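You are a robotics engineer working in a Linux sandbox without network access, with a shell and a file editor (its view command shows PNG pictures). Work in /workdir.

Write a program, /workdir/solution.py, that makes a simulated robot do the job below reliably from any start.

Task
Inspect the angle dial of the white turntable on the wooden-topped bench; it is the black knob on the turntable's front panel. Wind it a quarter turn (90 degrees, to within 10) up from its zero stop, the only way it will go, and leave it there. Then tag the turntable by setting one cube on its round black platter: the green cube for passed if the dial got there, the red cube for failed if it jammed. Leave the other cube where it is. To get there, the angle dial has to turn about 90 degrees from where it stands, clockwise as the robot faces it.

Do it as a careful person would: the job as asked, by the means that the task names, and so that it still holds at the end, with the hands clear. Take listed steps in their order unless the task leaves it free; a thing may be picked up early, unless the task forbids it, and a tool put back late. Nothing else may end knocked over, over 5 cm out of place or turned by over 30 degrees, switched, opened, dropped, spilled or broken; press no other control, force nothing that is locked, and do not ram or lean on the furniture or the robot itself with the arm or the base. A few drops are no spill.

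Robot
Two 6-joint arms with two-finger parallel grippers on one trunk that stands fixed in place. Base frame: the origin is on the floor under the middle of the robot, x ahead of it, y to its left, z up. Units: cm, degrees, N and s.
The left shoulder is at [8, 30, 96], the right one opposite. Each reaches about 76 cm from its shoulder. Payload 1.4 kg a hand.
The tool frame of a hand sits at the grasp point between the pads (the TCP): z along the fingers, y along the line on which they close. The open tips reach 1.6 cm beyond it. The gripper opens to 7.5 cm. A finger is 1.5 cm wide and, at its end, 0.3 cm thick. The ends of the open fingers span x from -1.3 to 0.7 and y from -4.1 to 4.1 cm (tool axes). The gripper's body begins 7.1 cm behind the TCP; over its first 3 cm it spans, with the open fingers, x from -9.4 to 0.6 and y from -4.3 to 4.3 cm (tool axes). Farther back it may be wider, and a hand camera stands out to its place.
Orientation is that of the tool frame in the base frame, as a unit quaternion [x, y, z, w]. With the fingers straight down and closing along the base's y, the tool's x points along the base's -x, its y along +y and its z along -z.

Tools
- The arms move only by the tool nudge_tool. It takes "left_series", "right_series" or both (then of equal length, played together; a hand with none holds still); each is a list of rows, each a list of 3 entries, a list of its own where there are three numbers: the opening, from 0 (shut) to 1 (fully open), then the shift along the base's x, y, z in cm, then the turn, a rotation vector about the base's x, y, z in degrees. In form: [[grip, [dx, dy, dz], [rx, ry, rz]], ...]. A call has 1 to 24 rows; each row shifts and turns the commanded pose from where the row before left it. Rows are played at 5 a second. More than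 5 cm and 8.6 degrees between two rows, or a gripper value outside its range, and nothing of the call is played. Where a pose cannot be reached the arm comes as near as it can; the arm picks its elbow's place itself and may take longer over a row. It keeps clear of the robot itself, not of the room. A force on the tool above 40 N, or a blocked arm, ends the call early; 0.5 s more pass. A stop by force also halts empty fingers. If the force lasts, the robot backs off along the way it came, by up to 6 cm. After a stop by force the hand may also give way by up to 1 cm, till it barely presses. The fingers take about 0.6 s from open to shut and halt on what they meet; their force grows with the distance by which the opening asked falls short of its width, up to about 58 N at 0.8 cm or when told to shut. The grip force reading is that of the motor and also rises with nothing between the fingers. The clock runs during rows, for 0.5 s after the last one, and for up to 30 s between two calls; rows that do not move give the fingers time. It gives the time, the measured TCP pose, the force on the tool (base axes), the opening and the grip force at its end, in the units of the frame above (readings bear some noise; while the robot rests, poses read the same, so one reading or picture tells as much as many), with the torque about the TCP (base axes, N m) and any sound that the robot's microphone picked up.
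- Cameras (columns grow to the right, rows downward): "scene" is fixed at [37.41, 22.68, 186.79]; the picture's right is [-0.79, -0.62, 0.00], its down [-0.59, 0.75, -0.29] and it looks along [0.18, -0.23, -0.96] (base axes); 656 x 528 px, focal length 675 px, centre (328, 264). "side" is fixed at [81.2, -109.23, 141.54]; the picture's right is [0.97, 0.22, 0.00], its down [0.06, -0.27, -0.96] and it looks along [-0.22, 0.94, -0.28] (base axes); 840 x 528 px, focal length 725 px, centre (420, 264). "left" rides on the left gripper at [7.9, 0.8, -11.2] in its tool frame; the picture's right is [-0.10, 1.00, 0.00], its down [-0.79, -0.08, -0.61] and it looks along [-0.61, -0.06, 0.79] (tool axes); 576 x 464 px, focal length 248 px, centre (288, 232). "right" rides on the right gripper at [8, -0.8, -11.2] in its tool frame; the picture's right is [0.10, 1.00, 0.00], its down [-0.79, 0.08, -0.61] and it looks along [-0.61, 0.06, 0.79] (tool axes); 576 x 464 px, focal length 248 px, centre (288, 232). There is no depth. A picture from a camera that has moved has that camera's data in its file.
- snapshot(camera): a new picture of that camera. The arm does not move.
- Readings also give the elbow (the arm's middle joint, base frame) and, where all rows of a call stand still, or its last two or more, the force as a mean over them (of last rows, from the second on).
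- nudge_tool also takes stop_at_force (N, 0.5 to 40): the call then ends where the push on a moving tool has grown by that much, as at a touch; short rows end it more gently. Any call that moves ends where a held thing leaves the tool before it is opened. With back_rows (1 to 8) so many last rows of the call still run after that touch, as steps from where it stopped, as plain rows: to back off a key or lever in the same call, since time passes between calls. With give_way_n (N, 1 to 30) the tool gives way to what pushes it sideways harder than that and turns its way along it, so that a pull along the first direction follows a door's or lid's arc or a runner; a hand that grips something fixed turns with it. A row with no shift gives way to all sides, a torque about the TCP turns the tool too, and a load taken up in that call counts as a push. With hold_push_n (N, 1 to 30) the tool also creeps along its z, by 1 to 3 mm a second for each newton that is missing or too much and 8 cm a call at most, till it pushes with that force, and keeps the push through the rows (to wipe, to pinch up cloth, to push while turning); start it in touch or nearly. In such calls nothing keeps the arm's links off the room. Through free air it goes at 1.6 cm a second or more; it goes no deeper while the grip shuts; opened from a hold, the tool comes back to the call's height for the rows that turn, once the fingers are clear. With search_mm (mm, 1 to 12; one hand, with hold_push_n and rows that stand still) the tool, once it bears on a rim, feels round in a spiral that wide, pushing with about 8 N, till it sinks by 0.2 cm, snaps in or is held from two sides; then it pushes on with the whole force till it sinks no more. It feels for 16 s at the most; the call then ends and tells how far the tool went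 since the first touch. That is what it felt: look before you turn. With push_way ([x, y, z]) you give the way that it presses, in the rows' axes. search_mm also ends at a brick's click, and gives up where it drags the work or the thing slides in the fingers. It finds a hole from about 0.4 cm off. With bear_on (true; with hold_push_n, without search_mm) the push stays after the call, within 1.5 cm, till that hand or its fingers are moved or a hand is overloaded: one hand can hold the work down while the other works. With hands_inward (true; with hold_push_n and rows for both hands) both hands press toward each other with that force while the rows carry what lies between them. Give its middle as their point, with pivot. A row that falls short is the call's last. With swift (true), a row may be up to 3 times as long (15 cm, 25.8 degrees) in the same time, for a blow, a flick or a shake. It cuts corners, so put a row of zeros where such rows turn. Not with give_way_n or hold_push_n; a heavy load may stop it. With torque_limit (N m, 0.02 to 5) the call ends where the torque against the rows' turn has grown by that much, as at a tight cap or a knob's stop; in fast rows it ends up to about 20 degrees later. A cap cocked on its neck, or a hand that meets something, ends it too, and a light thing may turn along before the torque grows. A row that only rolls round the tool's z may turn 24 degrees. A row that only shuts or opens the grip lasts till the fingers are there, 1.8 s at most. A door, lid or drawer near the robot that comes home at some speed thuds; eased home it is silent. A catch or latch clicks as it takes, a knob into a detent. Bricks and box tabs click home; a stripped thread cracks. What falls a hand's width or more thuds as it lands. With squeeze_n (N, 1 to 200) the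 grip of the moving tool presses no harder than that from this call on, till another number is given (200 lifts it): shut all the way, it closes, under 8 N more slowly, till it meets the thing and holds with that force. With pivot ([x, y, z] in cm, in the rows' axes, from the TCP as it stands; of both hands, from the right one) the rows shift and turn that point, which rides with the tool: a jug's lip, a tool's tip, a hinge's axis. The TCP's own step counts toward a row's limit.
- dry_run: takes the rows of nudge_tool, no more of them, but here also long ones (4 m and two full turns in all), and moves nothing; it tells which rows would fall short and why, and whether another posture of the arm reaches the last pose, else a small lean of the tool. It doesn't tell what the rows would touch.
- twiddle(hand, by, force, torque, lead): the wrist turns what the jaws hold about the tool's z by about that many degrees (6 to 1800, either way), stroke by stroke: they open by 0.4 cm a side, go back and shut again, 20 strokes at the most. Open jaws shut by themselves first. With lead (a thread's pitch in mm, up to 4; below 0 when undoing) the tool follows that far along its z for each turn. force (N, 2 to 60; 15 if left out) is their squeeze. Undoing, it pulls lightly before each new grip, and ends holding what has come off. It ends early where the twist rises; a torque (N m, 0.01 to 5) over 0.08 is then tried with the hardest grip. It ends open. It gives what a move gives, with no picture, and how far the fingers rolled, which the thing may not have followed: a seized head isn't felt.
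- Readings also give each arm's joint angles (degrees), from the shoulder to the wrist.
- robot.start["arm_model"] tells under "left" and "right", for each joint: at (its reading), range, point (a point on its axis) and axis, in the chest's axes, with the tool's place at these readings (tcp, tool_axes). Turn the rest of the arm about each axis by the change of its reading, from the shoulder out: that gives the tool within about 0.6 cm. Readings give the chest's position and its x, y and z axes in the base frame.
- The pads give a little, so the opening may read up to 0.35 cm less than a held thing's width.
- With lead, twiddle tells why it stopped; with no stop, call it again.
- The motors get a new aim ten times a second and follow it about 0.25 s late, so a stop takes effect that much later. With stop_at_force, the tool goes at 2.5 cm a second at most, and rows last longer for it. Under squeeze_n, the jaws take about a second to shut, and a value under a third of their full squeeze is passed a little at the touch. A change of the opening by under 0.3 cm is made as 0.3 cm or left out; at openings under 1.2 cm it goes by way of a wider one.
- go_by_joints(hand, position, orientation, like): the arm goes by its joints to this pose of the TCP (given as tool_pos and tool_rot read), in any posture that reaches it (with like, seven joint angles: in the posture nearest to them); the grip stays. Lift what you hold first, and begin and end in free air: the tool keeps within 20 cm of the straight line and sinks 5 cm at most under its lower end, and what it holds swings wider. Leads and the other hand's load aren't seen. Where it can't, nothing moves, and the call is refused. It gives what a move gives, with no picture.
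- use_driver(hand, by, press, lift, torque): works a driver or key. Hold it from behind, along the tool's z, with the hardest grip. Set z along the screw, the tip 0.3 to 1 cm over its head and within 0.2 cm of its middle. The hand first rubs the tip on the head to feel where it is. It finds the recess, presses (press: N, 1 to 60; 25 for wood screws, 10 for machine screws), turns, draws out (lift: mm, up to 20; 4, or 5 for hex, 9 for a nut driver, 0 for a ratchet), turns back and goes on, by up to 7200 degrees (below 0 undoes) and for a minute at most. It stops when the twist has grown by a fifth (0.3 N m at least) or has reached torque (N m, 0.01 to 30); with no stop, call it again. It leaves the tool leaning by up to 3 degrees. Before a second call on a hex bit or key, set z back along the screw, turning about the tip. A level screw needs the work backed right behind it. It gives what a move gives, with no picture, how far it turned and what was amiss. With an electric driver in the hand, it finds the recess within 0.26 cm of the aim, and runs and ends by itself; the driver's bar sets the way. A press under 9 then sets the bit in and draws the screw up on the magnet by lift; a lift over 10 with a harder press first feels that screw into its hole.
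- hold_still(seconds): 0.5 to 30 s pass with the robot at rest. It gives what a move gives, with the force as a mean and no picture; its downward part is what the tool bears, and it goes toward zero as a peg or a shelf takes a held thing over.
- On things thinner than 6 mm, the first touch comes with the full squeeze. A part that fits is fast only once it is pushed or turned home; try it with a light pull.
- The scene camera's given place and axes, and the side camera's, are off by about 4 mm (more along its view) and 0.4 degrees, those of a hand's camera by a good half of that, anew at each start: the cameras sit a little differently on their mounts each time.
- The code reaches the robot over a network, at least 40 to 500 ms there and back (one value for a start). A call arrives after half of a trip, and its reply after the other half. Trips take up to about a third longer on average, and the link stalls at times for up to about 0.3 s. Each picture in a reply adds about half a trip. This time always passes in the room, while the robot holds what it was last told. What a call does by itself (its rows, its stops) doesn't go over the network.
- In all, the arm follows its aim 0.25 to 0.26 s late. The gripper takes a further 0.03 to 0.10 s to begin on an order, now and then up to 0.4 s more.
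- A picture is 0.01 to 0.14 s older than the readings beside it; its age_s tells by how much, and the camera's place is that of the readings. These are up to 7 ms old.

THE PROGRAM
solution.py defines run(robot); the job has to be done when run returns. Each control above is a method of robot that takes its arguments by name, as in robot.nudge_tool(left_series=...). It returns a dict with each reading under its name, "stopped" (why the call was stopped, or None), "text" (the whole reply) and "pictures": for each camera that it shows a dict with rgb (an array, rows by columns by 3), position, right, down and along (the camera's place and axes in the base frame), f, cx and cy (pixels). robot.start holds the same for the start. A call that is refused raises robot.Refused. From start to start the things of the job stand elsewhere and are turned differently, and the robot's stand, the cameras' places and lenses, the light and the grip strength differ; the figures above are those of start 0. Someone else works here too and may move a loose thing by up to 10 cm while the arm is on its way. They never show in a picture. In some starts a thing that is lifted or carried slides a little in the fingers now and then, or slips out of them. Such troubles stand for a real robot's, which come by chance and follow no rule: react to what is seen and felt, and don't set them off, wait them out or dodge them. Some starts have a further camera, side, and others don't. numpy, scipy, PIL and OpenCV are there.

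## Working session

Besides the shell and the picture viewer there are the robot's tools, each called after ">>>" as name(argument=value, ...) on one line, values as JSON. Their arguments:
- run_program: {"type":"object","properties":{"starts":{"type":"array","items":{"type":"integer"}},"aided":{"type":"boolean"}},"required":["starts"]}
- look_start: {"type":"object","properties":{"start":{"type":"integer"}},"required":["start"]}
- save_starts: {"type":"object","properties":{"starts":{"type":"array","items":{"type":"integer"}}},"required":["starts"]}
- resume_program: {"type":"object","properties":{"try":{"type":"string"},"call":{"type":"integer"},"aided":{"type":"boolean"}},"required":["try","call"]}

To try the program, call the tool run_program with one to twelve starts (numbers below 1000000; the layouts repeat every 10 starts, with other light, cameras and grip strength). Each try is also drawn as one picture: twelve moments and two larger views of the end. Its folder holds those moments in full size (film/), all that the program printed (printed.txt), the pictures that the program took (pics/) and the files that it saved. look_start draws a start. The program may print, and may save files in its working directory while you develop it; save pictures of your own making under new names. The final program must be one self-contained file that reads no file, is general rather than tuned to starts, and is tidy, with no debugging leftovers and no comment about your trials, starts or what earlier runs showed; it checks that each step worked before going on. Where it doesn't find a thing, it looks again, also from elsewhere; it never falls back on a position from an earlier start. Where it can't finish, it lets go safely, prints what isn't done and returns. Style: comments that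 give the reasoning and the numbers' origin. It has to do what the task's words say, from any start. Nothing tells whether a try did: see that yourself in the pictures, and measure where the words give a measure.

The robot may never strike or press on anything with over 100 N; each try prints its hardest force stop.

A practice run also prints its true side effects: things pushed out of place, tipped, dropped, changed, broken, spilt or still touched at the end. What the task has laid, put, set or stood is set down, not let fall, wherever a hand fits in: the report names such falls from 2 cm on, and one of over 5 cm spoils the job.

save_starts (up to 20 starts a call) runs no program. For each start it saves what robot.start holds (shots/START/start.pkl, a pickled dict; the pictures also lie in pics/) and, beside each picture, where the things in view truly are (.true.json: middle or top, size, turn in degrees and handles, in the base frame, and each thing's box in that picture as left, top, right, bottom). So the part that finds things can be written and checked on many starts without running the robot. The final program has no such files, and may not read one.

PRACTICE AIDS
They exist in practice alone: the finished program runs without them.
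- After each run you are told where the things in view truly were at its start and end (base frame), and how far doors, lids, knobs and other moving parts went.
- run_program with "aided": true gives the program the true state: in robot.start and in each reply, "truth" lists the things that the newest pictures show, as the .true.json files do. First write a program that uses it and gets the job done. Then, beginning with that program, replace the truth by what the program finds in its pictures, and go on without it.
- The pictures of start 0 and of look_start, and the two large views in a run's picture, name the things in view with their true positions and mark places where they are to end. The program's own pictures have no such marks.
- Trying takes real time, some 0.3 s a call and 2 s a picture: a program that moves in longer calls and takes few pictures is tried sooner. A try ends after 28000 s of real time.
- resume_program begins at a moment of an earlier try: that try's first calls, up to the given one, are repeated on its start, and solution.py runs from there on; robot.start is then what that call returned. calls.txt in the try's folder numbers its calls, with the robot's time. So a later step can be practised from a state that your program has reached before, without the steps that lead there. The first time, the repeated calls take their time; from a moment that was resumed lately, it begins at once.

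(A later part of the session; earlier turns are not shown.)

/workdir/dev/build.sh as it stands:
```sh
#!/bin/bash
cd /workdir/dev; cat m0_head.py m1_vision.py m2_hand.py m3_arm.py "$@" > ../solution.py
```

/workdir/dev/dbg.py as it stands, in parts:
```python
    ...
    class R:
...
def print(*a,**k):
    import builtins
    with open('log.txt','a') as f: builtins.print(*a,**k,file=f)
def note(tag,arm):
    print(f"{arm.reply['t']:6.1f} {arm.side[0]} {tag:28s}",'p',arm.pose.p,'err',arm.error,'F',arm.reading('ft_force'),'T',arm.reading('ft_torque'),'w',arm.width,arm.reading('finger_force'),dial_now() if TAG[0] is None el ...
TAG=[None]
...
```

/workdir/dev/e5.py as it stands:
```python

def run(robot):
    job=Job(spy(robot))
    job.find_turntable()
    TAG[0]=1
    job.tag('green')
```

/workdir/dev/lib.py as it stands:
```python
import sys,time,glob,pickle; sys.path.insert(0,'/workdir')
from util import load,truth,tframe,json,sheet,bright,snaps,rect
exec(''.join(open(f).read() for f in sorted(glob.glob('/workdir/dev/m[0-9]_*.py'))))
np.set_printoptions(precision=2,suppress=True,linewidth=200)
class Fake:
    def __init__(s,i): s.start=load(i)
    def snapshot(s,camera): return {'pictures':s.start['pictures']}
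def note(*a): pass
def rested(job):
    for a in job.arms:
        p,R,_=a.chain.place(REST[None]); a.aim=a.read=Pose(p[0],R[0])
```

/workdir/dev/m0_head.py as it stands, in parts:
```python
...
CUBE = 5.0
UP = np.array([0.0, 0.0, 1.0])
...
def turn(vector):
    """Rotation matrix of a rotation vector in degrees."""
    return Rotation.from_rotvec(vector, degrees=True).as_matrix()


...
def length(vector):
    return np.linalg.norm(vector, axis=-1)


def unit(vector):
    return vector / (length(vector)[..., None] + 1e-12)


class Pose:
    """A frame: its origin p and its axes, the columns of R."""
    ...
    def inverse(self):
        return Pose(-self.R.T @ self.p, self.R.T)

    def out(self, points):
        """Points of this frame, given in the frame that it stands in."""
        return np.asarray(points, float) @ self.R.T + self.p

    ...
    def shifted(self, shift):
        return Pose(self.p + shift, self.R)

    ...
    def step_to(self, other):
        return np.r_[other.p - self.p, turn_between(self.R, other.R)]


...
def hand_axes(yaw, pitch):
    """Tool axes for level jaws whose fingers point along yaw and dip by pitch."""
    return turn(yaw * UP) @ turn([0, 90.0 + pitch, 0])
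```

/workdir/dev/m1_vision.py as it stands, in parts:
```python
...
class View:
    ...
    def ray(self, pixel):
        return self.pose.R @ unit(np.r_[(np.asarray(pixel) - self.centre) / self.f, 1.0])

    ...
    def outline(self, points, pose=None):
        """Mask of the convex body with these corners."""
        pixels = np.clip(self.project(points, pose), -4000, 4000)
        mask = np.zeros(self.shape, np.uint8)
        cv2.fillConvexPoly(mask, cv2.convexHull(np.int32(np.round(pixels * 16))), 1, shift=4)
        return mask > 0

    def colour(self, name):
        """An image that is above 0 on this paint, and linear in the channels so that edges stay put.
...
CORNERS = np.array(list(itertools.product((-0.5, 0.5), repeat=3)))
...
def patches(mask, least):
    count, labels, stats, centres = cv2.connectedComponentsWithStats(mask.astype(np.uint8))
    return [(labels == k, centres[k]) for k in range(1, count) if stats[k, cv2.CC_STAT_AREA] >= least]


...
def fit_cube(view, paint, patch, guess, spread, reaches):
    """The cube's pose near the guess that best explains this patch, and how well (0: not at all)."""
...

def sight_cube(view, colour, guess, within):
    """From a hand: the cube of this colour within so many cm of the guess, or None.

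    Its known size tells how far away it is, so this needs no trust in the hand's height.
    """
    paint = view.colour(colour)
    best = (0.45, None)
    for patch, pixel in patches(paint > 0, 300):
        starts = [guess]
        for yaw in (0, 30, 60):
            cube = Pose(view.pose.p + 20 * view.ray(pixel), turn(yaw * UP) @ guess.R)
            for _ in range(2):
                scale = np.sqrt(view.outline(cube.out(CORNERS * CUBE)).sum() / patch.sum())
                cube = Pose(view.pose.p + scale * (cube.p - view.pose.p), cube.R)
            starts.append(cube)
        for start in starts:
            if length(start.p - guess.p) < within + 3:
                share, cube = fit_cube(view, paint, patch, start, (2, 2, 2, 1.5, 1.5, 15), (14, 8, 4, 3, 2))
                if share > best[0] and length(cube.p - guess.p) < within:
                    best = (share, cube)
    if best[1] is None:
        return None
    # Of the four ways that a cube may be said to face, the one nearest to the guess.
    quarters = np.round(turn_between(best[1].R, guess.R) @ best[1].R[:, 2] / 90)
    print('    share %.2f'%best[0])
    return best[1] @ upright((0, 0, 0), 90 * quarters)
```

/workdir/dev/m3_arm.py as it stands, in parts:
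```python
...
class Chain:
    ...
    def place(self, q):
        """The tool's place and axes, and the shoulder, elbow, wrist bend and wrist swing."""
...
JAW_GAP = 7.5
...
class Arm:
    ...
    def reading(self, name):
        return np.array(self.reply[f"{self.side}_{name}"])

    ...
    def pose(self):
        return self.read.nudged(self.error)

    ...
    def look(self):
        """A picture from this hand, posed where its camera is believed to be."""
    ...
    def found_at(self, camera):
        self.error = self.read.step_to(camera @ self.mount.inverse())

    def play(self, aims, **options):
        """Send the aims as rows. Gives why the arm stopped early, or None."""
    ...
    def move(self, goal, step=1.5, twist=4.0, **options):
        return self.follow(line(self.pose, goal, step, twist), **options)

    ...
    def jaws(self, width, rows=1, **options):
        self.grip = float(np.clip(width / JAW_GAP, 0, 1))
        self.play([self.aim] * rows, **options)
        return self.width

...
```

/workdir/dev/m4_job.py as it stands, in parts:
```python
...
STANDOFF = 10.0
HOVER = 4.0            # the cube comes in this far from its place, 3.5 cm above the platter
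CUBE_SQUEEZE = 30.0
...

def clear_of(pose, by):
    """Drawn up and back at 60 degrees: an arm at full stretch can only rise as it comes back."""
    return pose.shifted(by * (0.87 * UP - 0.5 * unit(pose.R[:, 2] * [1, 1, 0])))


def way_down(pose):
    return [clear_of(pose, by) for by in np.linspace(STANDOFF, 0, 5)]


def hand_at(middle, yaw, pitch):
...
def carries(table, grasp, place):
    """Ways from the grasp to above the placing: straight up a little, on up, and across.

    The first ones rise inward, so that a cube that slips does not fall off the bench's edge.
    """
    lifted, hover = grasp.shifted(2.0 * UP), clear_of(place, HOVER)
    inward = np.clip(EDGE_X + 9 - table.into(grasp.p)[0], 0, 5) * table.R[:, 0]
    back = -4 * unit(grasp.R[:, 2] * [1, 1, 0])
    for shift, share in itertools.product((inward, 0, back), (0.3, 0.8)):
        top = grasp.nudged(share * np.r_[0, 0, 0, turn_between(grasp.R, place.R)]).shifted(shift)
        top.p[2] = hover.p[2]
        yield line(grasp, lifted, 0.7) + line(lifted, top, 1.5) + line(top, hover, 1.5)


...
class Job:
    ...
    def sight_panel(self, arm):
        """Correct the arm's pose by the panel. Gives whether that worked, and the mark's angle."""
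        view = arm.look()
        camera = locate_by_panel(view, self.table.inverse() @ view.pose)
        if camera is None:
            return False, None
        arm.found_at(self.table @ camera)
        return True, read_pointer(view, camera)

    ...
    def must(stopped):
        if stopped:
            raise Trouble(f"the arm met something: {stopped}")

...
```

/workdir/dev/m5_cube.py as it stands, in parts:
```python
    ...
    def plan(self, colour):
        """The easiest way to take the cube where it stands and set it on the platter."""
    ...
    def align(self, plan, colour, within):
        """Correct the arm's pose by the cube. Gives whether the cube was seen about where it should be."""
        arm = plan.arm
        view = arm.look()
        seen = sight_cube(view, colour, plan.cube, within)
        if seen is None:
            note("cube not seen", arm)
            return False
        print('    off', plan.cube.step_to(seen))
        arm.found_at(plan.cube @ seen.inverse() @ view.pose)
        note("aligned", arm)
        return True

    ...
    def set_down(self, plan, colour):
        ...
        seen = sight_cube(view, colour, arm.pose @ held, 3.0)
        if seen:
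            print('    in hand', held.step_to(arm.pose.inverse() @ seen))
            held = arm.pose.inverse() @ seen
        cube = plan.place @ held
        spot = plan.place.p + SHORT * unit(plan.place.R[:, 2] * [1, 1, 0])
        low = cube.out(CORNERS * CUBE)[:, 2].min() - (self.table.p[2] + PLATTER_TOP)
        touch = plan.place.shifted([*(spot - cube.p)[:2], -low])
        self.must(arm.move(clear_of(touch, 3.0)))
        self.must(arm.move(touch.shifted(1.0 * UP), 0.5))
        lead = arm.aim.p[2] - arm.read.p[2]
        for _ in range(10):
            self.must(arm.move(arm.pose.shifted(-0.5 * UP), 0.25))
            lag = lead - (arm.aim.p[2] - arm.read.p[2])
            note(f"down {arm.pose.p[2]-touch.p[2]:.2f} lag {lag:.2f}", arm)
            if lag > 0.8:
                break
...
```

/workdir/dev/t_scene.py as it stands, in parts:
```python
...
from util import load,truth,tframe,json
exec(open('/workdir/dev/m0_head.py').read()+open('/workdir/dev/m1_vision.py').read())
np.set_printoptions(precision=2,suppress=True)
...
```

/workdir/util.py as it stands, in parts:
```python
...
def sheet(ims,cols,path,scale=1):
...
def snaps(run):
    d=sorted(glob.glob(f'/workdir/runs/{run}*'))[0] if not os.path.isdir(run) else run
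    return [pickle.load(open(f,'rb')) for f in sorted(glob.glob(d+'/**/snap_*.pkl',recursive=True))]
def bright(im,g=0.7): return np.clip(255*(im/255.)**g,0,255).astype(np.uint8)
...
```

>>> run_program(starts=[0,1,2,9], aided=true)

```text
start 0: the program crashed; ended at 25 s after 16 calls; force stops 0; side effects: cube red is still touched; picture: runs/010_start0/film.png
truly, at the start (base frame, cm): angle dial middle [60.0, 13.8, 93.1], turned to -0.0 degrees (shut 0.0, open 120.0); cube middle [62.0, -11.1, 92.5], turned 20.0 degrees; turntable top top [74.8, 6.0, 98.3], turned -180.0 degrees; cube middle [58.8, -26.0, 92.5], turned -180.0 degrees; battery pack middle [59.6, -36.0, 94.0], turned -87.0 degrees; turntable start button middle [61.3, -2.7, 93.8], slid to -0.0 (shut 0.0, open 0.2); battery charger middle [77.8, -30.0, 92.1], turned -90.0 degrees; kitchen scale middle [72.8, -57.0, 90.9], turned -88.0 degrees; turntable platter middle [74.8, 6.0, 97.8], turned to 0.0 degrees (shut 0.0, open 360.0)
truly, at the end (base frame, cm): angle dial middle [60.0, 13.8, 93.1], turned to -0.0 degrees (shut 0.0, open 120.0); cube middle [62.0, -11.1, 92.5], turned 20.0 degrees; turntable top top [74.8, 6.0, 98.3], turned -180.0 degrees; cube middle [62.2, -26.6, 92.5], turned 170.0 degrees; turntable start button middle [61.3, -2.7, 93.8], slid to -0.0 (shut 0.0, open 0.2); battery charger middle [77.8, -30.0, 92.1], turned -90.0 degrees; battery pack middle [59.6, -36.0, 94.0], turned -87.0 degrees; turntable platter middle [74.8, 6.0, 97.8], turned to 0.0 degrees (shut 0.0, open 360.0); left instrument bench drawer middle [74.4, -2.1, 77.7], slid to 0.0 (shut 0.0, open 41.5); turntable cord middle [94.3, -9.5, 90.9]; battery charger cord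 middle [92.4, -29.7, 90.9]; turntable plug middle [100.6, -17.5, 97.6], turned -90.0 degrees; battery charger plug middle [100.6, -30.5, 97.6], turned -90.0 degrees; kitchen scale middle [72.8, -57.0, 90.9], turned -88.0 degrees
truly, parts that move: angle dial turns from 0 (shut) to 120 (open) degrees: -0 at the start, -0 to -0 on the way, -0 at the end; turntable start button slides from 0 (shut) to 2 (open) mm: -0 at the start, -0 to -0 on the way, -0 at the end; turntable platter turns from 0 (shut) to 360 (open) degrees: 0 at the start, 0 to 0 on the way, 0 at the end; left instrument bench drawer slides from 0 (shut) to 415 (open) mm: 0 at the start, 0 to 0 on the way, 0 at the end
Traceback (most recent call last):
  File "solution.py", line 1196, in run
    job.tag('green')
    ~~~~~~~^^^^^^^^^
  File "solution.py", line 1150, in tag
    if self.pick(plan, colour):
       ~~~~~~~~~^^^^^^^^^^^^^^
  File "solution.py", line 1104, in pick
    self.must(arm.settle(plan.grasp, 0.25))
    ~~~~~~~~~^^^^^^^^^^^^^^^^^^^^^^^^^^^^^^
  File "solution.py", line 961, in must
    raise Trouble(f"the arm met something: {stopped}")
<run_path>.Trouble: the arm met something: it falls short

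start 1: the program ran to its end; ended at 43 s after 27 calls; force stops 0; side effects: none; picture: runs/010_start1/film.png
truly, at the start (base frame, cm): angle dial middle [48.6, -36.2, 93.1], turned to -0.0 degrees (shut 0.0, open 120.0); cube middle [32.1, -62.2, 92.5], turned 111.0 degrees; turntable top top [53.6, -52.2, 98.3], turned 135.0 degrees; cube middle [19.7, -68.0, 92.5], turned 135.0 degrees; turntable start button middle [37.9, -48.8, 93.8], slid to -0.0 (shut 0.0, open 0.2); battery pack middle [13.2, -75.6, 94.0], turned -132.0 degrees; battery charger middle [30.3, -79.8, 92.1], turned -135.0 degrees; turntable platter middle [53.6, -52.2, 97.8], turned to 0.0 degrees (shut 0.0, open 360.0); left instrument bench drawer middle [47.6, -57.6, 77.7], slid to 0.0 (shut 0.0, open 41.5); kitchen scale middle [7.6, -95.3, 90.9], turned -133.0 degrees; battery charger cord middle [40.8, -89.9, 90.9]
truly, at the end (base frame, cm): angle dial middle [48.6, -36.2, 93.1], turned to -0.0 degrees (shut 0.0, open 120.0); cube middle [53.6, -52.7, 100.8], turned 155.0 degrees; turntable top top [53.6, -52.2, 98.3], turned 135.0 degrees; turntable start button middle [37.9, -48.8, 93.8], slid to -0.0 (shut 0.0, open 0.2); turntable platter middle [53.6, -52.2, 97.8], turned to 0.0 degrees (shut 0.0, open 360.0); cube middle [19.7, -68.0, 92.5], turned 135.0 degrees; left instrument bench drawer middle [47.6, -57.6, 77.7], slid to 0.0 (shut 0.0, open 41.5)
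truly, parts that move: angle dial turns from 0 (shut) to 120 (open) degrees: -0 at the start, -0 to -0 on the way, -0 at the end; turntable start button slides from 0 (shut) to 2 (open) mm: -0 at the start, -0 to -0 on the way, -0 at the end; turntable platter turns from 0 (shut) to 360 (open) degrees: 0 at the start, 0 to 0 on the way, 0 at the end; left instrument bench drawer slides from 0 (shut) to 415 (open) mm: 0 at the start, 0 to 0 on the way, 0 at the end; zero button slides from 0 (shut) to 2 (open) mm: -0 at the start, -0 to -0 on the way, -0 at the end; force probe slides from 0 (shut) to 100 (open) mm: -0 at the start, -0 to -0 on the way, -0 at the end; press lever turns from 0 (shut) to 90 (open) degrees: -0 at the start, -0 to -0 on the way, -0 at the end; force gauge switch turns from -18 (shut) to 18 (open) degrees: -18 at the start, -18 to -18 on the way, -18 at the end

start 2: the program ran to its end; ended at 43 s after 31 calls; force stops 0; side effects: none; picture: runs/010_start2/film.png
truly, at the start (base frame, cm): angle dial middle [50.0, 8.8, 93.1], turned to -0.0 degrees (shut 0.0, open 120.0); cube middle [56.4, -17.9, 92.5], turned 159.0 degrees; turntable top top [64.8, 1.0, 98.3], turned -180.0 degrees; cube middle [52.0, -27.0, 92.5], turned -180.0 degrees; battery pack middle [52.8, -37.0, 94.0], turned -87.0 degrees; turntable start button middle [51.3, -7.7, 93.8], slid to -0.0 (shut 0.0, open 0.2); battery charger middle [67.8, -35.0, 92.1], turned -90.0 degrees; force probe middle [69.2, 35.0, 113.0], slid to -0.0 (shut 0.0, open 10.0); force gauge switch middle [62.8, 37.2, 119.6], turned to -18.0 degrees (shut -18.0, open 18.0); zero button middle [63.8, 32.9, 119.9], slid to -0.0 (shut 0.0, open 0.2); turntable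 platter middle [64.8, 1.0, 97.8], turned to 0.0 degrees (shut 0.0, open 360.0); left instrument bench drawer middle [64.4, -7.1, 77.7], slid to 0.0 (shut 0.0, open 41.5)
truly, at the end (base frame, cm): angle dial middle [50.0, 8.8, 93.1], turned to -0.0 degrees (shut 0.0, open 120.0); cube middle [64.6, 0.9, 100.8], turned 119.0 degrees; turntable top top [64.8, 1.0, 98.3], turned 180.0 degrees; cube middle [52.0, -27.0, 92.5], turned -180.0 degrees; battery pack middle [52.8, -37.0, 94.0], turned -87.0 degrees; turntable start button middle [51.3, -7.7, 93.8], slid to -0.0 (shut 0.0, open 0.2); force gauge switch middle [62.8, 37.2, 119.6], turned to -18.0 degrees (shut -18.0, open 18.0); zero button middle [63.8, 32.9, 119.9], slid to -0.0 (shut 0.0, open 0.2); battery charger middle [67.8, -35.0, 92.1], turned -90.0 degrees
truly, parts that move: angle dial turns from 0 (shut) to 120 (open) degrees: -0 at the start, -0 to -0 on the way, -0 at the end; turntable start button slides from 0 (shut) to 2 (open) mm: -0 at the start, -0 to -0 on the way, -0 at the end; force probe slides from 0 (shut) to 100 (open) mm: -0 at the start, -0 to -0 on the way, -0 at the end; force gauge switch turns from -18 (shut) to 18 (open) degrees: -18 at the start, -18 to -18 on the way, -18 at the end; zero button slides from 0 (shut) to 2 (open) mm: -0 at the start, -0 to -0 on the way, -0 at the end; turntable platter turns from 0 (shut) to 360 (open) degrees: 0 at the start, 0 to 0 on the way, -0 at the end; left instrument bench drawer slides from 0 (shut) to 415 (open) mm: 0 at the start, 0 to 0 on the way, 0 at the end; press lever turns from 0 (shut) to 90 (open) degrees: -0 at the start, -0 to -0 on the way, -0 at the end

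start 9: the program ran to its end; ended at 46 s after 29 calls; force stops 0; side effects: none; picture: runs/010_start9/film.png
truly, at the start (base frame, cm): angle dial middle [60.0, 13.8, 93.1], turned to -0.0 degrees (shut 0.0, open 120.0); cube middle [64.1, -17.5, 92.5], turned 53.0 degrees; turntable top top [74.8, 6.0, 98.3], turned -180.0 degrees; cube middle [62.0, -28.5, 92.5], turned -180.0 degrees; battery pack middle [62.8, -38.5, 94.0], turned -87.0 degrees; turntable start button middle [61.3, -2.7, 93.8], slid to -0.0 (shut 0.0, open 0.2); battery charger middle [77.8, -30.0, 92.1], turned -90.0 degrees; kitchen scale middle [72.8, -57.0, 90.9], turned -88.0 degrees; turntable platter middle [74.8, 6.0, 97.8], turned to 0.0 degrees (shut 0.0, open 360.0)
truly, at the end (base frame, cm): angle dial middle [60.0, 13.8, 93.1], turned to -0.0 degrees (shut 0.0, open 120.0); cube middle [71.6, 5.0, 100.8], turned 107.0 degrees; turntable top top [74.8, 6.0, 98.3], turned -180.0 degrees; cube middle [62.0, -28.5, 92.5], turned -180.0 degrees; battery pack middle [62.8, -38.5, 94.0], turned -87.0 degrees
truly, parts that move: angle dial turns from 0 (shut) to 120 (open) degrees: -0 at the start, -0 to -0 on the way, -0 at the end; turntable start button slides from 0 (shut) to 2 (open) mm: -0 at the start, -0 to -0 on the way, -0 at the end; turntable platter turns from 0 (shut) to 360 (open) degrees: 0 at the start, 0 to 0 on the way, 0 at the end; left instrument bench drawer slides from 0 (shut) to 415 (open) mm: 0 at the start, 0 to 0 on the way, 0 at the end; zero button slides from 0 (shut) to 2 (open) mm: -0 at the start, -0 to -0 on the way, -0 at the end; force probe slides from 0 (shut) to 100 (open) mm: -0 at the start, -0 to -0 on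 the way, -0 at the end; press lever turns from 0 (shut) to 90 (open) degrees: -0 at the start, -0 to -0 on the way, -0 at the end; force gauge switch turns from -18 (shut) to 18 (open) degrees: -18 at the start, -18 to -18 on the way, -18 at the end
```

```bash
cd /workdir && for s in 0 1 9; do cat runs/010_start$s/log.txt | sed 's/  */ /g' | cut -c1-200; echo; done; python -c "
from util import *
S=snaps('runs/010_start0'); print([s['cam'] for s in S])
ims=[bright(s['rgb'],0.7)[::(-1 if s['cam']!='scene' else 1),::(-1 if s['cam']!='scene' else 1)] for s in S[1:]]
sheet(ims,3,'v/a.png',0.85)
"
```

```text
cube at [-12.78 -17.02 2.5 ]
plan right cost 37.9 cube [-12.78 -17.02 2.5 ] yaw 20 pitch 12>12 w 6.4 place [-5.7 -2.65 11.5 ] slack [50, 29, 23]
 11.9 r standoff p [ 57.6 -13.63 102.15] err [0. 0. 0. 0. 0. 0.] F [-4.5 -1.6 -1.7] T [-0.02 0.08 -0.04] w 7.5 0.1 ([62.0, -11.1, 92.5], 20.0, 0)
 share 0.60
 off [ 1.28 1.54 -0.48 -0.27 1.25 34.4 ]
 11.9 r aligned p [ 55. -10.48 102.45] err [ -2.6 3.15 0.3 0.27 -1.25 -34.4 ] F [-4.5 -1.6 -1.7] T [-0.02 0.08 -0.04] w 7.5 0.1 ([62.0, -11.1, 92.5], 20.0, 0)
 15.2 r cube not seen p [ 60.34 -11.42 98.52] err [ -2.6 3.15 0.3 0.27 -1.25 -34.4 ] F [-9.3 0.1 0.2] T [ 0.02 0.03 -0.09] w 6.4 0.0 ([62.0, -11.1, 92.5], 20.0, 0)
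 16.8 r cube not seen p [ 61.08 -11.84 97.57] err [ -2.6 3.15 0.3 0.27 -1.25 -34.4 ] F [-11. 0. 5.4] T [-0.71 0.58 -0.29] w 6.4 0.0 ([62.0, -11.1, 92.5], 20.0, 0)
 19.0 r cube not seen p [ 62.81 -11.85 97.74] err [ -2.6 3.15 0.3 0.27 -1.25 -34.4 ] F [-12.4 -3.3 13.5] T [-1.9 1.78 -0.62] w 6.4 0.1 ([62.0, -11.1, 92.5], 20.0, 0)

cube at [ -7.99 -22.38 2.5 ]
plan right cost 0.0 cube [ -7.99 -22.38 2.5 ] yaw -24 pitch 40>40 w 7.5 place [-0.76 -0.26 11.5 ] slack [50, 51, 45]
 14.4 r standoff p [ 29.17 -57.33 102.63] err [0. 0. 0. 0. 0. 0.] F [-1. 0.9 0.9] T [0.03 0.03 0.05] w 7.5 0.0 ([32.1, -62.2, 92.5], 111.0, 0)
 share 0.99
 off [ 0.19 -0.51 1.1 -1.74 1.06 -0.06]
 14.4 r aligned p [ 28.81 -57.09 101.66] err [-0.36 0.24 -0.97 1.74 -1.06 0.06] F [-1. 0.9 0.9] T [0.03 0.03 0.05] w 7.5 0.0 ([32.1, -62.2, 92.5], 111.0, 0)
 share 0.94
 off [-0.13 0.01 -0.15 -1.13 -0.29 -0.46]
 17.2 r aligned p [ 30.38 -59.82 98.25] err [-0.22 0.13 -0.75 2.87 -0.77 0.51] F [0.4 1.2 1.3] T [ 0.08 -0.03 0.07] w 7.5 0.0 ([32.1, -62.2, 92.5], 111.0, 0)
 share 0.89
 off [-0.05 0.01 -0.06 -0.6 -0.23 0.21]
 19.1 r aligned p [ 30.62 -60.97 95.93] err [-0.16 0.08 -0.67 3.47 -0.54 0.29] F [0.3 0.3 2. ] T [0.09 0. 0.02] w 7.5 0.1 ([32.1, -62.2, 92.5], 111.0, 0)
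 share 1.00
 off [-0.03 0.02 0.01 -0.48 -0.31 0.62]
 21.0 r aligned p [ 31.07 -62.13 93.73] err [-0.12 0.06 -0.67 3.95 -0.25 -0.35] F [0.7 1.2 2.1] T [ 0.03 0.03 -0.09] w 7.5 0.0 ([32.1, -62.2, 92.5], 111.0, 0)
 23.4 r gripped p [ 31.04 -62.14 93.69] err [-0.12 0.06 -0.67 3.95 -0.25 -0.35] F [-0.1 0.2 2.1] T [ 0.08 0.07 -0.01] w 4.98 30.0 ([32.1, -62.2, 92.5], 111.0, 0)
 29.7 r carried p [ 49.28 -51.22 104.42] err [-0.12 0.06 -0.67 3.95 -0.25 -0.35] F [-4.2 1.4 -6.1] T [ 0. -0.11 -0.08] w 4.95 30.2 ([50.2, -51.3, 103.3], 154.0, 2)
 share 0.98
 in hand [ 0.06 0.05 -0.1 -0.3 -0.82 -0.56]
 34.0 r down 1.20 lag 0.81 p [ 52.59 -52.5 103.24] err [-0.12 0.06 -0.67 3.95 -0.25 -0.35] F [ 0.9 -0.1 0.8] T [0.06 0.03 0. ] w 4.95 30.3 ([53.6, -52.6, 102.1], 155.0, 1)
 35.3 r released p [ 52.81 -52.63 103.24] err [-0.12 0.06 -0.67 3.95 -0.25 -0.35] F [1.5 0.2 2.2] T [ 0.07 0.05 -0.01] w 7.47 0.0 ([53.6, -52.7, 100.8], 155.0, 0)
cube at [ 0.43 -0.37 10.8 ]

cube at [-10.67 -23.43 2.5 ]
plan right cost 17.6 cube [-10.67 -23.43 2.5 ] yaw -37 pitch 24>12 w 7.5 place [-4.77 -2.28 11.5 ] slack [32, 31, 26]
 12.5 r standoff p [ 58.83 -14.47 102.87] err [0. 0. 0. 0. 0. 0.] F [-3.9 -3.6 -2. ] T [0. 0.08 0.06] w 7.5 0.1 ([64.1, -17.5, 92.5], 53.0, 0)
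 share 0.73
 off [-0.12 0.39 -0.84 -0.87 0.37 0.47]
 12.5 r aligned p [ 58.9 -14.98 103.72] err [ 0.07 -0.51 0.85 0.87 -0.37 -0.47] F [-3.9 -3.6 -2. ] T [0. 0.08 0.06] w 7.5 0.1 ([64.1, -17.5, 92.5], 53.0, 0)
 share 0.96
 off [ 0.28 -0.43 0. -0.2 1.1 0.11]
 15.5 r aligned p [ 61.02 -15.15 99.02] err [-0.31 -0.09 0.8 1.08 -1.47 -0.57] F [0.9 1.4 2.3] T [-0.06 0.05 -0.06] w 7.5 0.1 ([64.1, -17.5, 92.5], 53.0, 0)
 share 0.92
 off [ 0.01 -0.02 -0.04 0.23 -0.38 1.3 ]
 17.4 r aligned p [ 62.21 -16.52 96.11] err [-0.27 -0.02 0.85 0.83 -1.1 -1.87] F [-2.2 -0.6 1.6] T [-0.04 0.02 -0.03] w 7.5 0.1 ([64.1, -17.5, 92.5], 53.0, 0)
 share 0.92
 off [ 0.03 -0.02 -0.04 0.46 0.62 0.45]
 19.4 r aligned p [ 63.27 -17.12 94.14] err [-0.3 0.01 0.87 0.37 -1.73 -2.3 ] F [-1.9 -0.4 2.4] T [-0.05 0.02 -0.05] w 7.5 0.1 ([64.1, -17.5, 92.5], 53.0, 0)
 21.8 r gripped p [ 63.23 -17.19 93.51] err [-0.3 0.01 0.87 0.37 -1.73 -2.3 ] F [2.2 1.4 1. ] T [-0.03 0.11 -0.03] w 4.97 29.8 ([64.2, -17.5, 92.5], 54.0, 0)
 27.3 r carried p [ 67.48 2.4 105.09] err [-0.3 0.01 0.87 0.37 -1.73 -2.3 ] F [-10.8 -5.4 -3.2] T [ 0.13 -0.04 -0.05] w 4.97 30.3 ([68.6, 2.7, 103.8], 105.0, 8)
 share 0.73
 in hand [-0.08 0.13 -0.04 -0.46 -0.56 -0.75]
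 31.4 r down 1.08 lag 0.01 p [ 69.73 3.73 103.13] err [-0.3 0.01 0.87 0.37 -1.73 -2.3 ] F [-2.4 -0.8 -0.1] T [-0.01 0.05 -0.05] w 4.97 30.4 ([70.7, 4.4, 101.8], 106.0, 10)
 32.5 r down 0.64 lag 0.07 p [ 69.96 3.83 102.69] err [-0.3 0.01 0.87 0.37 -1.73 -2.3 ] F [8.9 5.1 2.9] T [-0.08 0.14 0.01] w 4.97 30.2 ([71.0, 4.6, 101.3], 107.0, 11)
 33.6 r down 0.65 lag 0.58 p [ 70.08 3.91 102.7 ] err [-0.3 0.01 0.87 0.37 -1.73 -2.3 ] F [7.6 5.3 0.9] T [-0.12 0.15 -0.02] w 4.97 29.7 ([71.1, 4.6, 101.4], 107.0, 12)
 34.7 r down 0.63 lag 1.06 p [ 70.13 3.93 102.68] err [-0.3 0.01 0.87 0.37 -1.73 -2.3 ] F [6.2 4.3 2.8] T [-0.07 0.16 -0.01] w 4.97 29.6 ([71.1, 4.6, 101.4], 107.0, 12)
 36.0 r released p [ 70.07 3.88 102.18] err [-0.3 0.01 0.87 0.37 -1.73 -2.3 ] F [ 3.7 2.7 -0.1] T [-0.02 0. -0.02] w 7.46 0.1 ([71.6, 5.0, 100.8], 107.0, 0)
cube at [-3.21 -0.95 10.8 ]

['scene', 'scene', 'scene', 'right', 'right', 'right', 'right']
```

View /workdir/v/a.png

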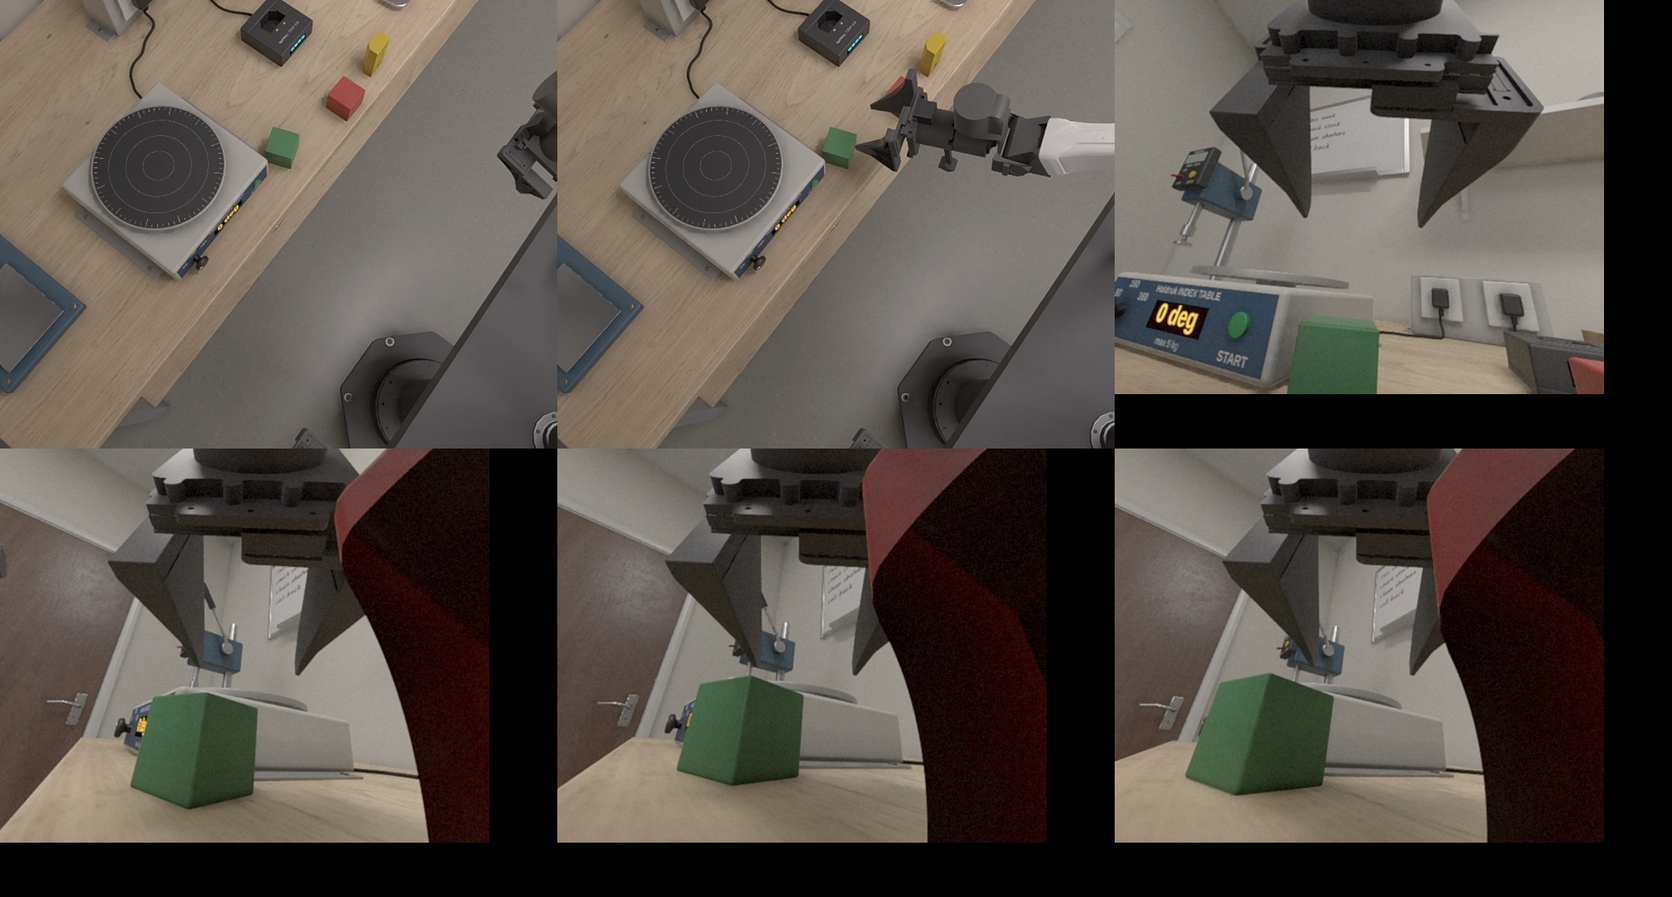

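```bash
cd /workdir && python - <<'E'
p='/workdir/dev/m4_job.py'; s=open(p).read()
a=s.index('def clear_of'); b=s.index('def way_down')
s=s[:a]+'''def clear_of(pose, by):
    """Drawn up and back, 20 degrees steeper than the fingers dip.

    Any steeper, and the cube would drop out of the hand camera's picture.
    """
    return pose.shifted(-by * pose.R @ turn([0, 20, 0]) @ UP)


'''+s[b:]
s=s.replace("HOVER = 4.0            # the cube comes in this far from its place, 3.5 cm above the platter","HOVER = 3.0            # the cube comes in this far above the platter")
s=s.replace("lifted, hover = grasp.shifted(2.0 * UP), clear_of(place, HOVER)","lifted, hover = grasp.shifted(2.0 * UP), place.shifted(HOVER * UP - unit(place.R[:, 2] * [1, 1, 0]))")
open(p,'w').write(s)

p='/workdir/dev/m1_vision.py'; s=open(p).read()
a=s.index('def sight_cube')
s=s[:a]+'''def sight_cube(view, colour, guess, within, yaws=(0,)):
    """From a hand: the cube of this colour within so many cm of the guess, or None.

    Its known size tells how far away it is, so this needs no trust in the hand's height.
    """
    paint = view.colour(colour)
    best = (0.6, None)
    for patch, pixel in patches(paint > 0, 300):
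        starts = [guess]
        for yaw in yaws:
            cube = Pose(view.pose.p + 20 * view.ray(pixel), turn(yaw * UP) @ guess.R)
            for _ in range(2):
                scale = np.sqrt(view.outline(cube.out(CORNERS * CUBE)).sum() / patch.sum())
                cube = Pose(view.pose.p + scale * (cube.p - view.pose.p), cube.R)
            starts.append(cube)
        for start in starts:
            if length(start.p - guess.p) < within + 3:
                share, cube = fit_cube(view, paint, patch, start, (2, 2, 2, 1.5, 1.5, 4), (14, 8, 4, 3, 2))
                if share > best[0] and length(cube.p - guess.p) < within:
                    best = (share, cube)
    print('    share %.2f'%best[0])
    return best[1]
'''
open(p,'w').write(s)

p='/workdir/dev/m5_cube.py'; s=open(p).read()
s=s.replace('''        print('    off', plan.cube.step_to(seen))
        arm.found_at(plan.cube @ seen.inverse() @ view.pose)
''','''        print('    off', plan.cube.step_to(seen))
        if not arm.found_at(plan.cube @ seen.inverse() @ view.pose):
            return False
''')
a=s.index("        self.must(arm.move(clear_of(touch, 3.0)))"); b=s.index("        arm.look()\n        arm.jaws(JAW_GAP)")
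s=s[:a]+'''        self.must(arm.move(touch.shifted(2.5 * UP)))
        self.must(arm.move(touch.shifted(0.8 * UP), 0.5))
        stalls = 0
        for _ in range(14):
            height = arm.pose.p[2]
            self.must(arm.play([arm.aim.shifted(-0.5 * UP)]))
            stalls = stalls + 1 if height - arm.pose.p[2] < 0.17 else 0
            note(f"down {arm.pose.p[2]-touch.p[2]:.2f} stalls {stalls}", arm)
            if stalls == 3:
                break
        arm.play([arm.aim.shifted(0.8 * UP)])
        note("eased", arm)
'''+s[b:]
open(p,'w').write(s)
p='/workdir/dev/m3_arm.py'; s=open(p).read()
s=s.replace('''        self.error = self.read.step_to(camera @ self.mount.inverse())
''','''        """Take this as the camera's true pose, unless that is more off than a hand can be."""
        error = self.read.step_to(camera @ self.mount.inverse())
        credible = length(error[:3]) < 4.5 and length(error[3:]) < 10
        if credible:
            self.error = error
        return credible
''')
open(p,'w').write(s)
p='/workdir/dev/dbg.py'; s=open(p).read()
s=s.replace("'F',arm.reading('ft_force'),'T',arm.reading('ft_torque')","'lead',arm.read.step_to(arm.aim),'F',arm.reading('ft_force')")
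open(p,'w').write(s)
E
cat > /tmp/a.py <<'E'
exec(open('/workdir/dev/lib.py').read())
for p in (12,40): print(clear_of(Pose((0,0,0),hand_axes(0,p)),10).p)
E
python /tmp/a.py; python dev/t_plan.py 0 1 2 3 4 5 6 7 8 9 | cut -c1-150; dev/build.sh m4_job.py m5_cube.py dbg.py e5.py
```

```text
[-8.48  0.    5.3 ]
[-5.    0.    8.66]
0 green plan right cost 38.5 cube [-12.79 -17.02   2.5 ] yaw 20 pitch 12>12 w 6.4 place [-6.09 -3.03 11.5 ] slack [50, 31, 32]
0 red plan right cost 20.2 cube [-16.07 -31.87   2.5 ] yaw -0 pitch 16>12 w 7.5 place [-6.09 -3.03 11.5 ] slack [42, 31, 32]
1 green plan right cost 0.0 cube [ -7.9 -22.4   2.5] yaw -24 pitch 40>40 w 7.5 place [-0.75 -0.27 11.5 ] slack [50, 51, 45]
1 red plan right cost 0.0 cube [-12.51 -35.27   2.5 ] yaw 0 pitch 40>40 w 7.5 place [-0.75 -0.27 11.5 ] slack [51, 49, 45]
2 green plan right cost 21.5 cube [ -8.36 -18.84   2.5 ] yaw 45 pitch 36>32 w 7.5 place [-2.02 -1.09 11.5 ] slack [54, 30, 34]
2 red plan right cost 1.3 cube [-12.74 -27.94   2.5 ] yaw 0 pitch 32>32 w 7.5 place [-2.02 -1.09 11.5 ] slack [48, 30, 34]
3 green plan right cost 22.3 cube [-12.71 -22.22   2.5 ] yaw -3 pitch 12>12 w 7.5 place [-4.77 -2.27 11.5 ] slack [47, 28, 28]
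3 red plan right cost 12.5 cube [-16.31 -31.84   2.5 ] yaw -1 pitch 16>12 w 7.5 place [-4.77 -2.27 11.5 ] slack [37, 28, 28]
4 green plan right cost 2.0 cube [ -8.37 -21.33   2.5 ] yaw 39 pitch 40>32 w 7.5 place [-1.14 -0.62 11.5 ] slack [58, 31, 35]
4 red plan right cost 0.3 cube [-12.81 -28.97   2.5 ] yaw -0 pitch 32>32 w 7.5 place [-1.14 -0.62 11.5 ] slack [45, 31, 35]
5 green plan right cost 5.7 cube [ -7.37 -19.99   2.5 ] yaw 53 pitch 56>48 w 7.5 place [-0.7  -0.38 11.5 ] slack [22, 38, 29]
5 red plan right cost 0.0 cube [-16.18 -31.95   2.5 ] yaw 0 pitch 44>44 w 7.5 place [-0.7  -0.38 11.5 ] slack [31, 33, 38]
6 green plan right cost 6.2 cube [-10.01 -22.13   2.5 ] yaw -21 pitch 20>16 w 7.5 place [-3.6  -1.17 11.5 ] slack [53, 34, 36]
6 red plan right cost 6.2 cube [-12.8  -37.83   2.5 ] yaw -0 pitch 20>16 w 7.5 place [-3.6  -1.17 11.5 ] slack [56, 34, 36]
7 green plan left cost 0.2 cube [-12.45 -22.2    2.5 ] yaw -12 pitch 32>32 w 7.5 place [-0.65  0.46 11.5 ] slack [31, 26, 44]
7 red plan right cost 2.4 cube [-16.96 -31.85   2.5 ] yaw -1 pitch 28>28 w 7.5 place [-2.47 -1.29 11.5 ] slack [35, 28, 32]
8 green plan left cost 6.2 cube [-12.54 -21.94   2.5 ] yaw -20 pitch 16>16 w 7.5 place [-3.64  1.04 11.5 ] slack [31, 28, 37]
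8 red plan right cost 18.2 cube [-15.01 -31.89   2.5 ] yaw -0 pitch 16>12 w 7.5 place [-5.62 -2.8  11.5 ] slack [41, 27, 28]
9 green plan right cost 20.9 cube [-10.87 -23.33   2.5 ] yaw -37 pitch 24>12 w 6.4 place [-5.23 -2.47 11.5 ] slack [30, 29, 31]
9 red plan right cost 14.7 cube [-13.11 -34.31   2.5 ] yaw -1 pitch 16>12 w 7.5 place [-5.23 -2.47 11.5 ] slack [45, 29, 31]
1.3664195537567139
```

```bash
cd /workdir && sed -i 's/credible = length(error\[:3\]) < 4.5 and length(error\[3:\]) < 10/credible = length(error[:3]) < 5.5 and length(error[3:]) < 12/' dev/m3_arm.py && dev/build.sh m4_job.py m5_cube.py dbg.py e5.py
```

```text
(no output)
```

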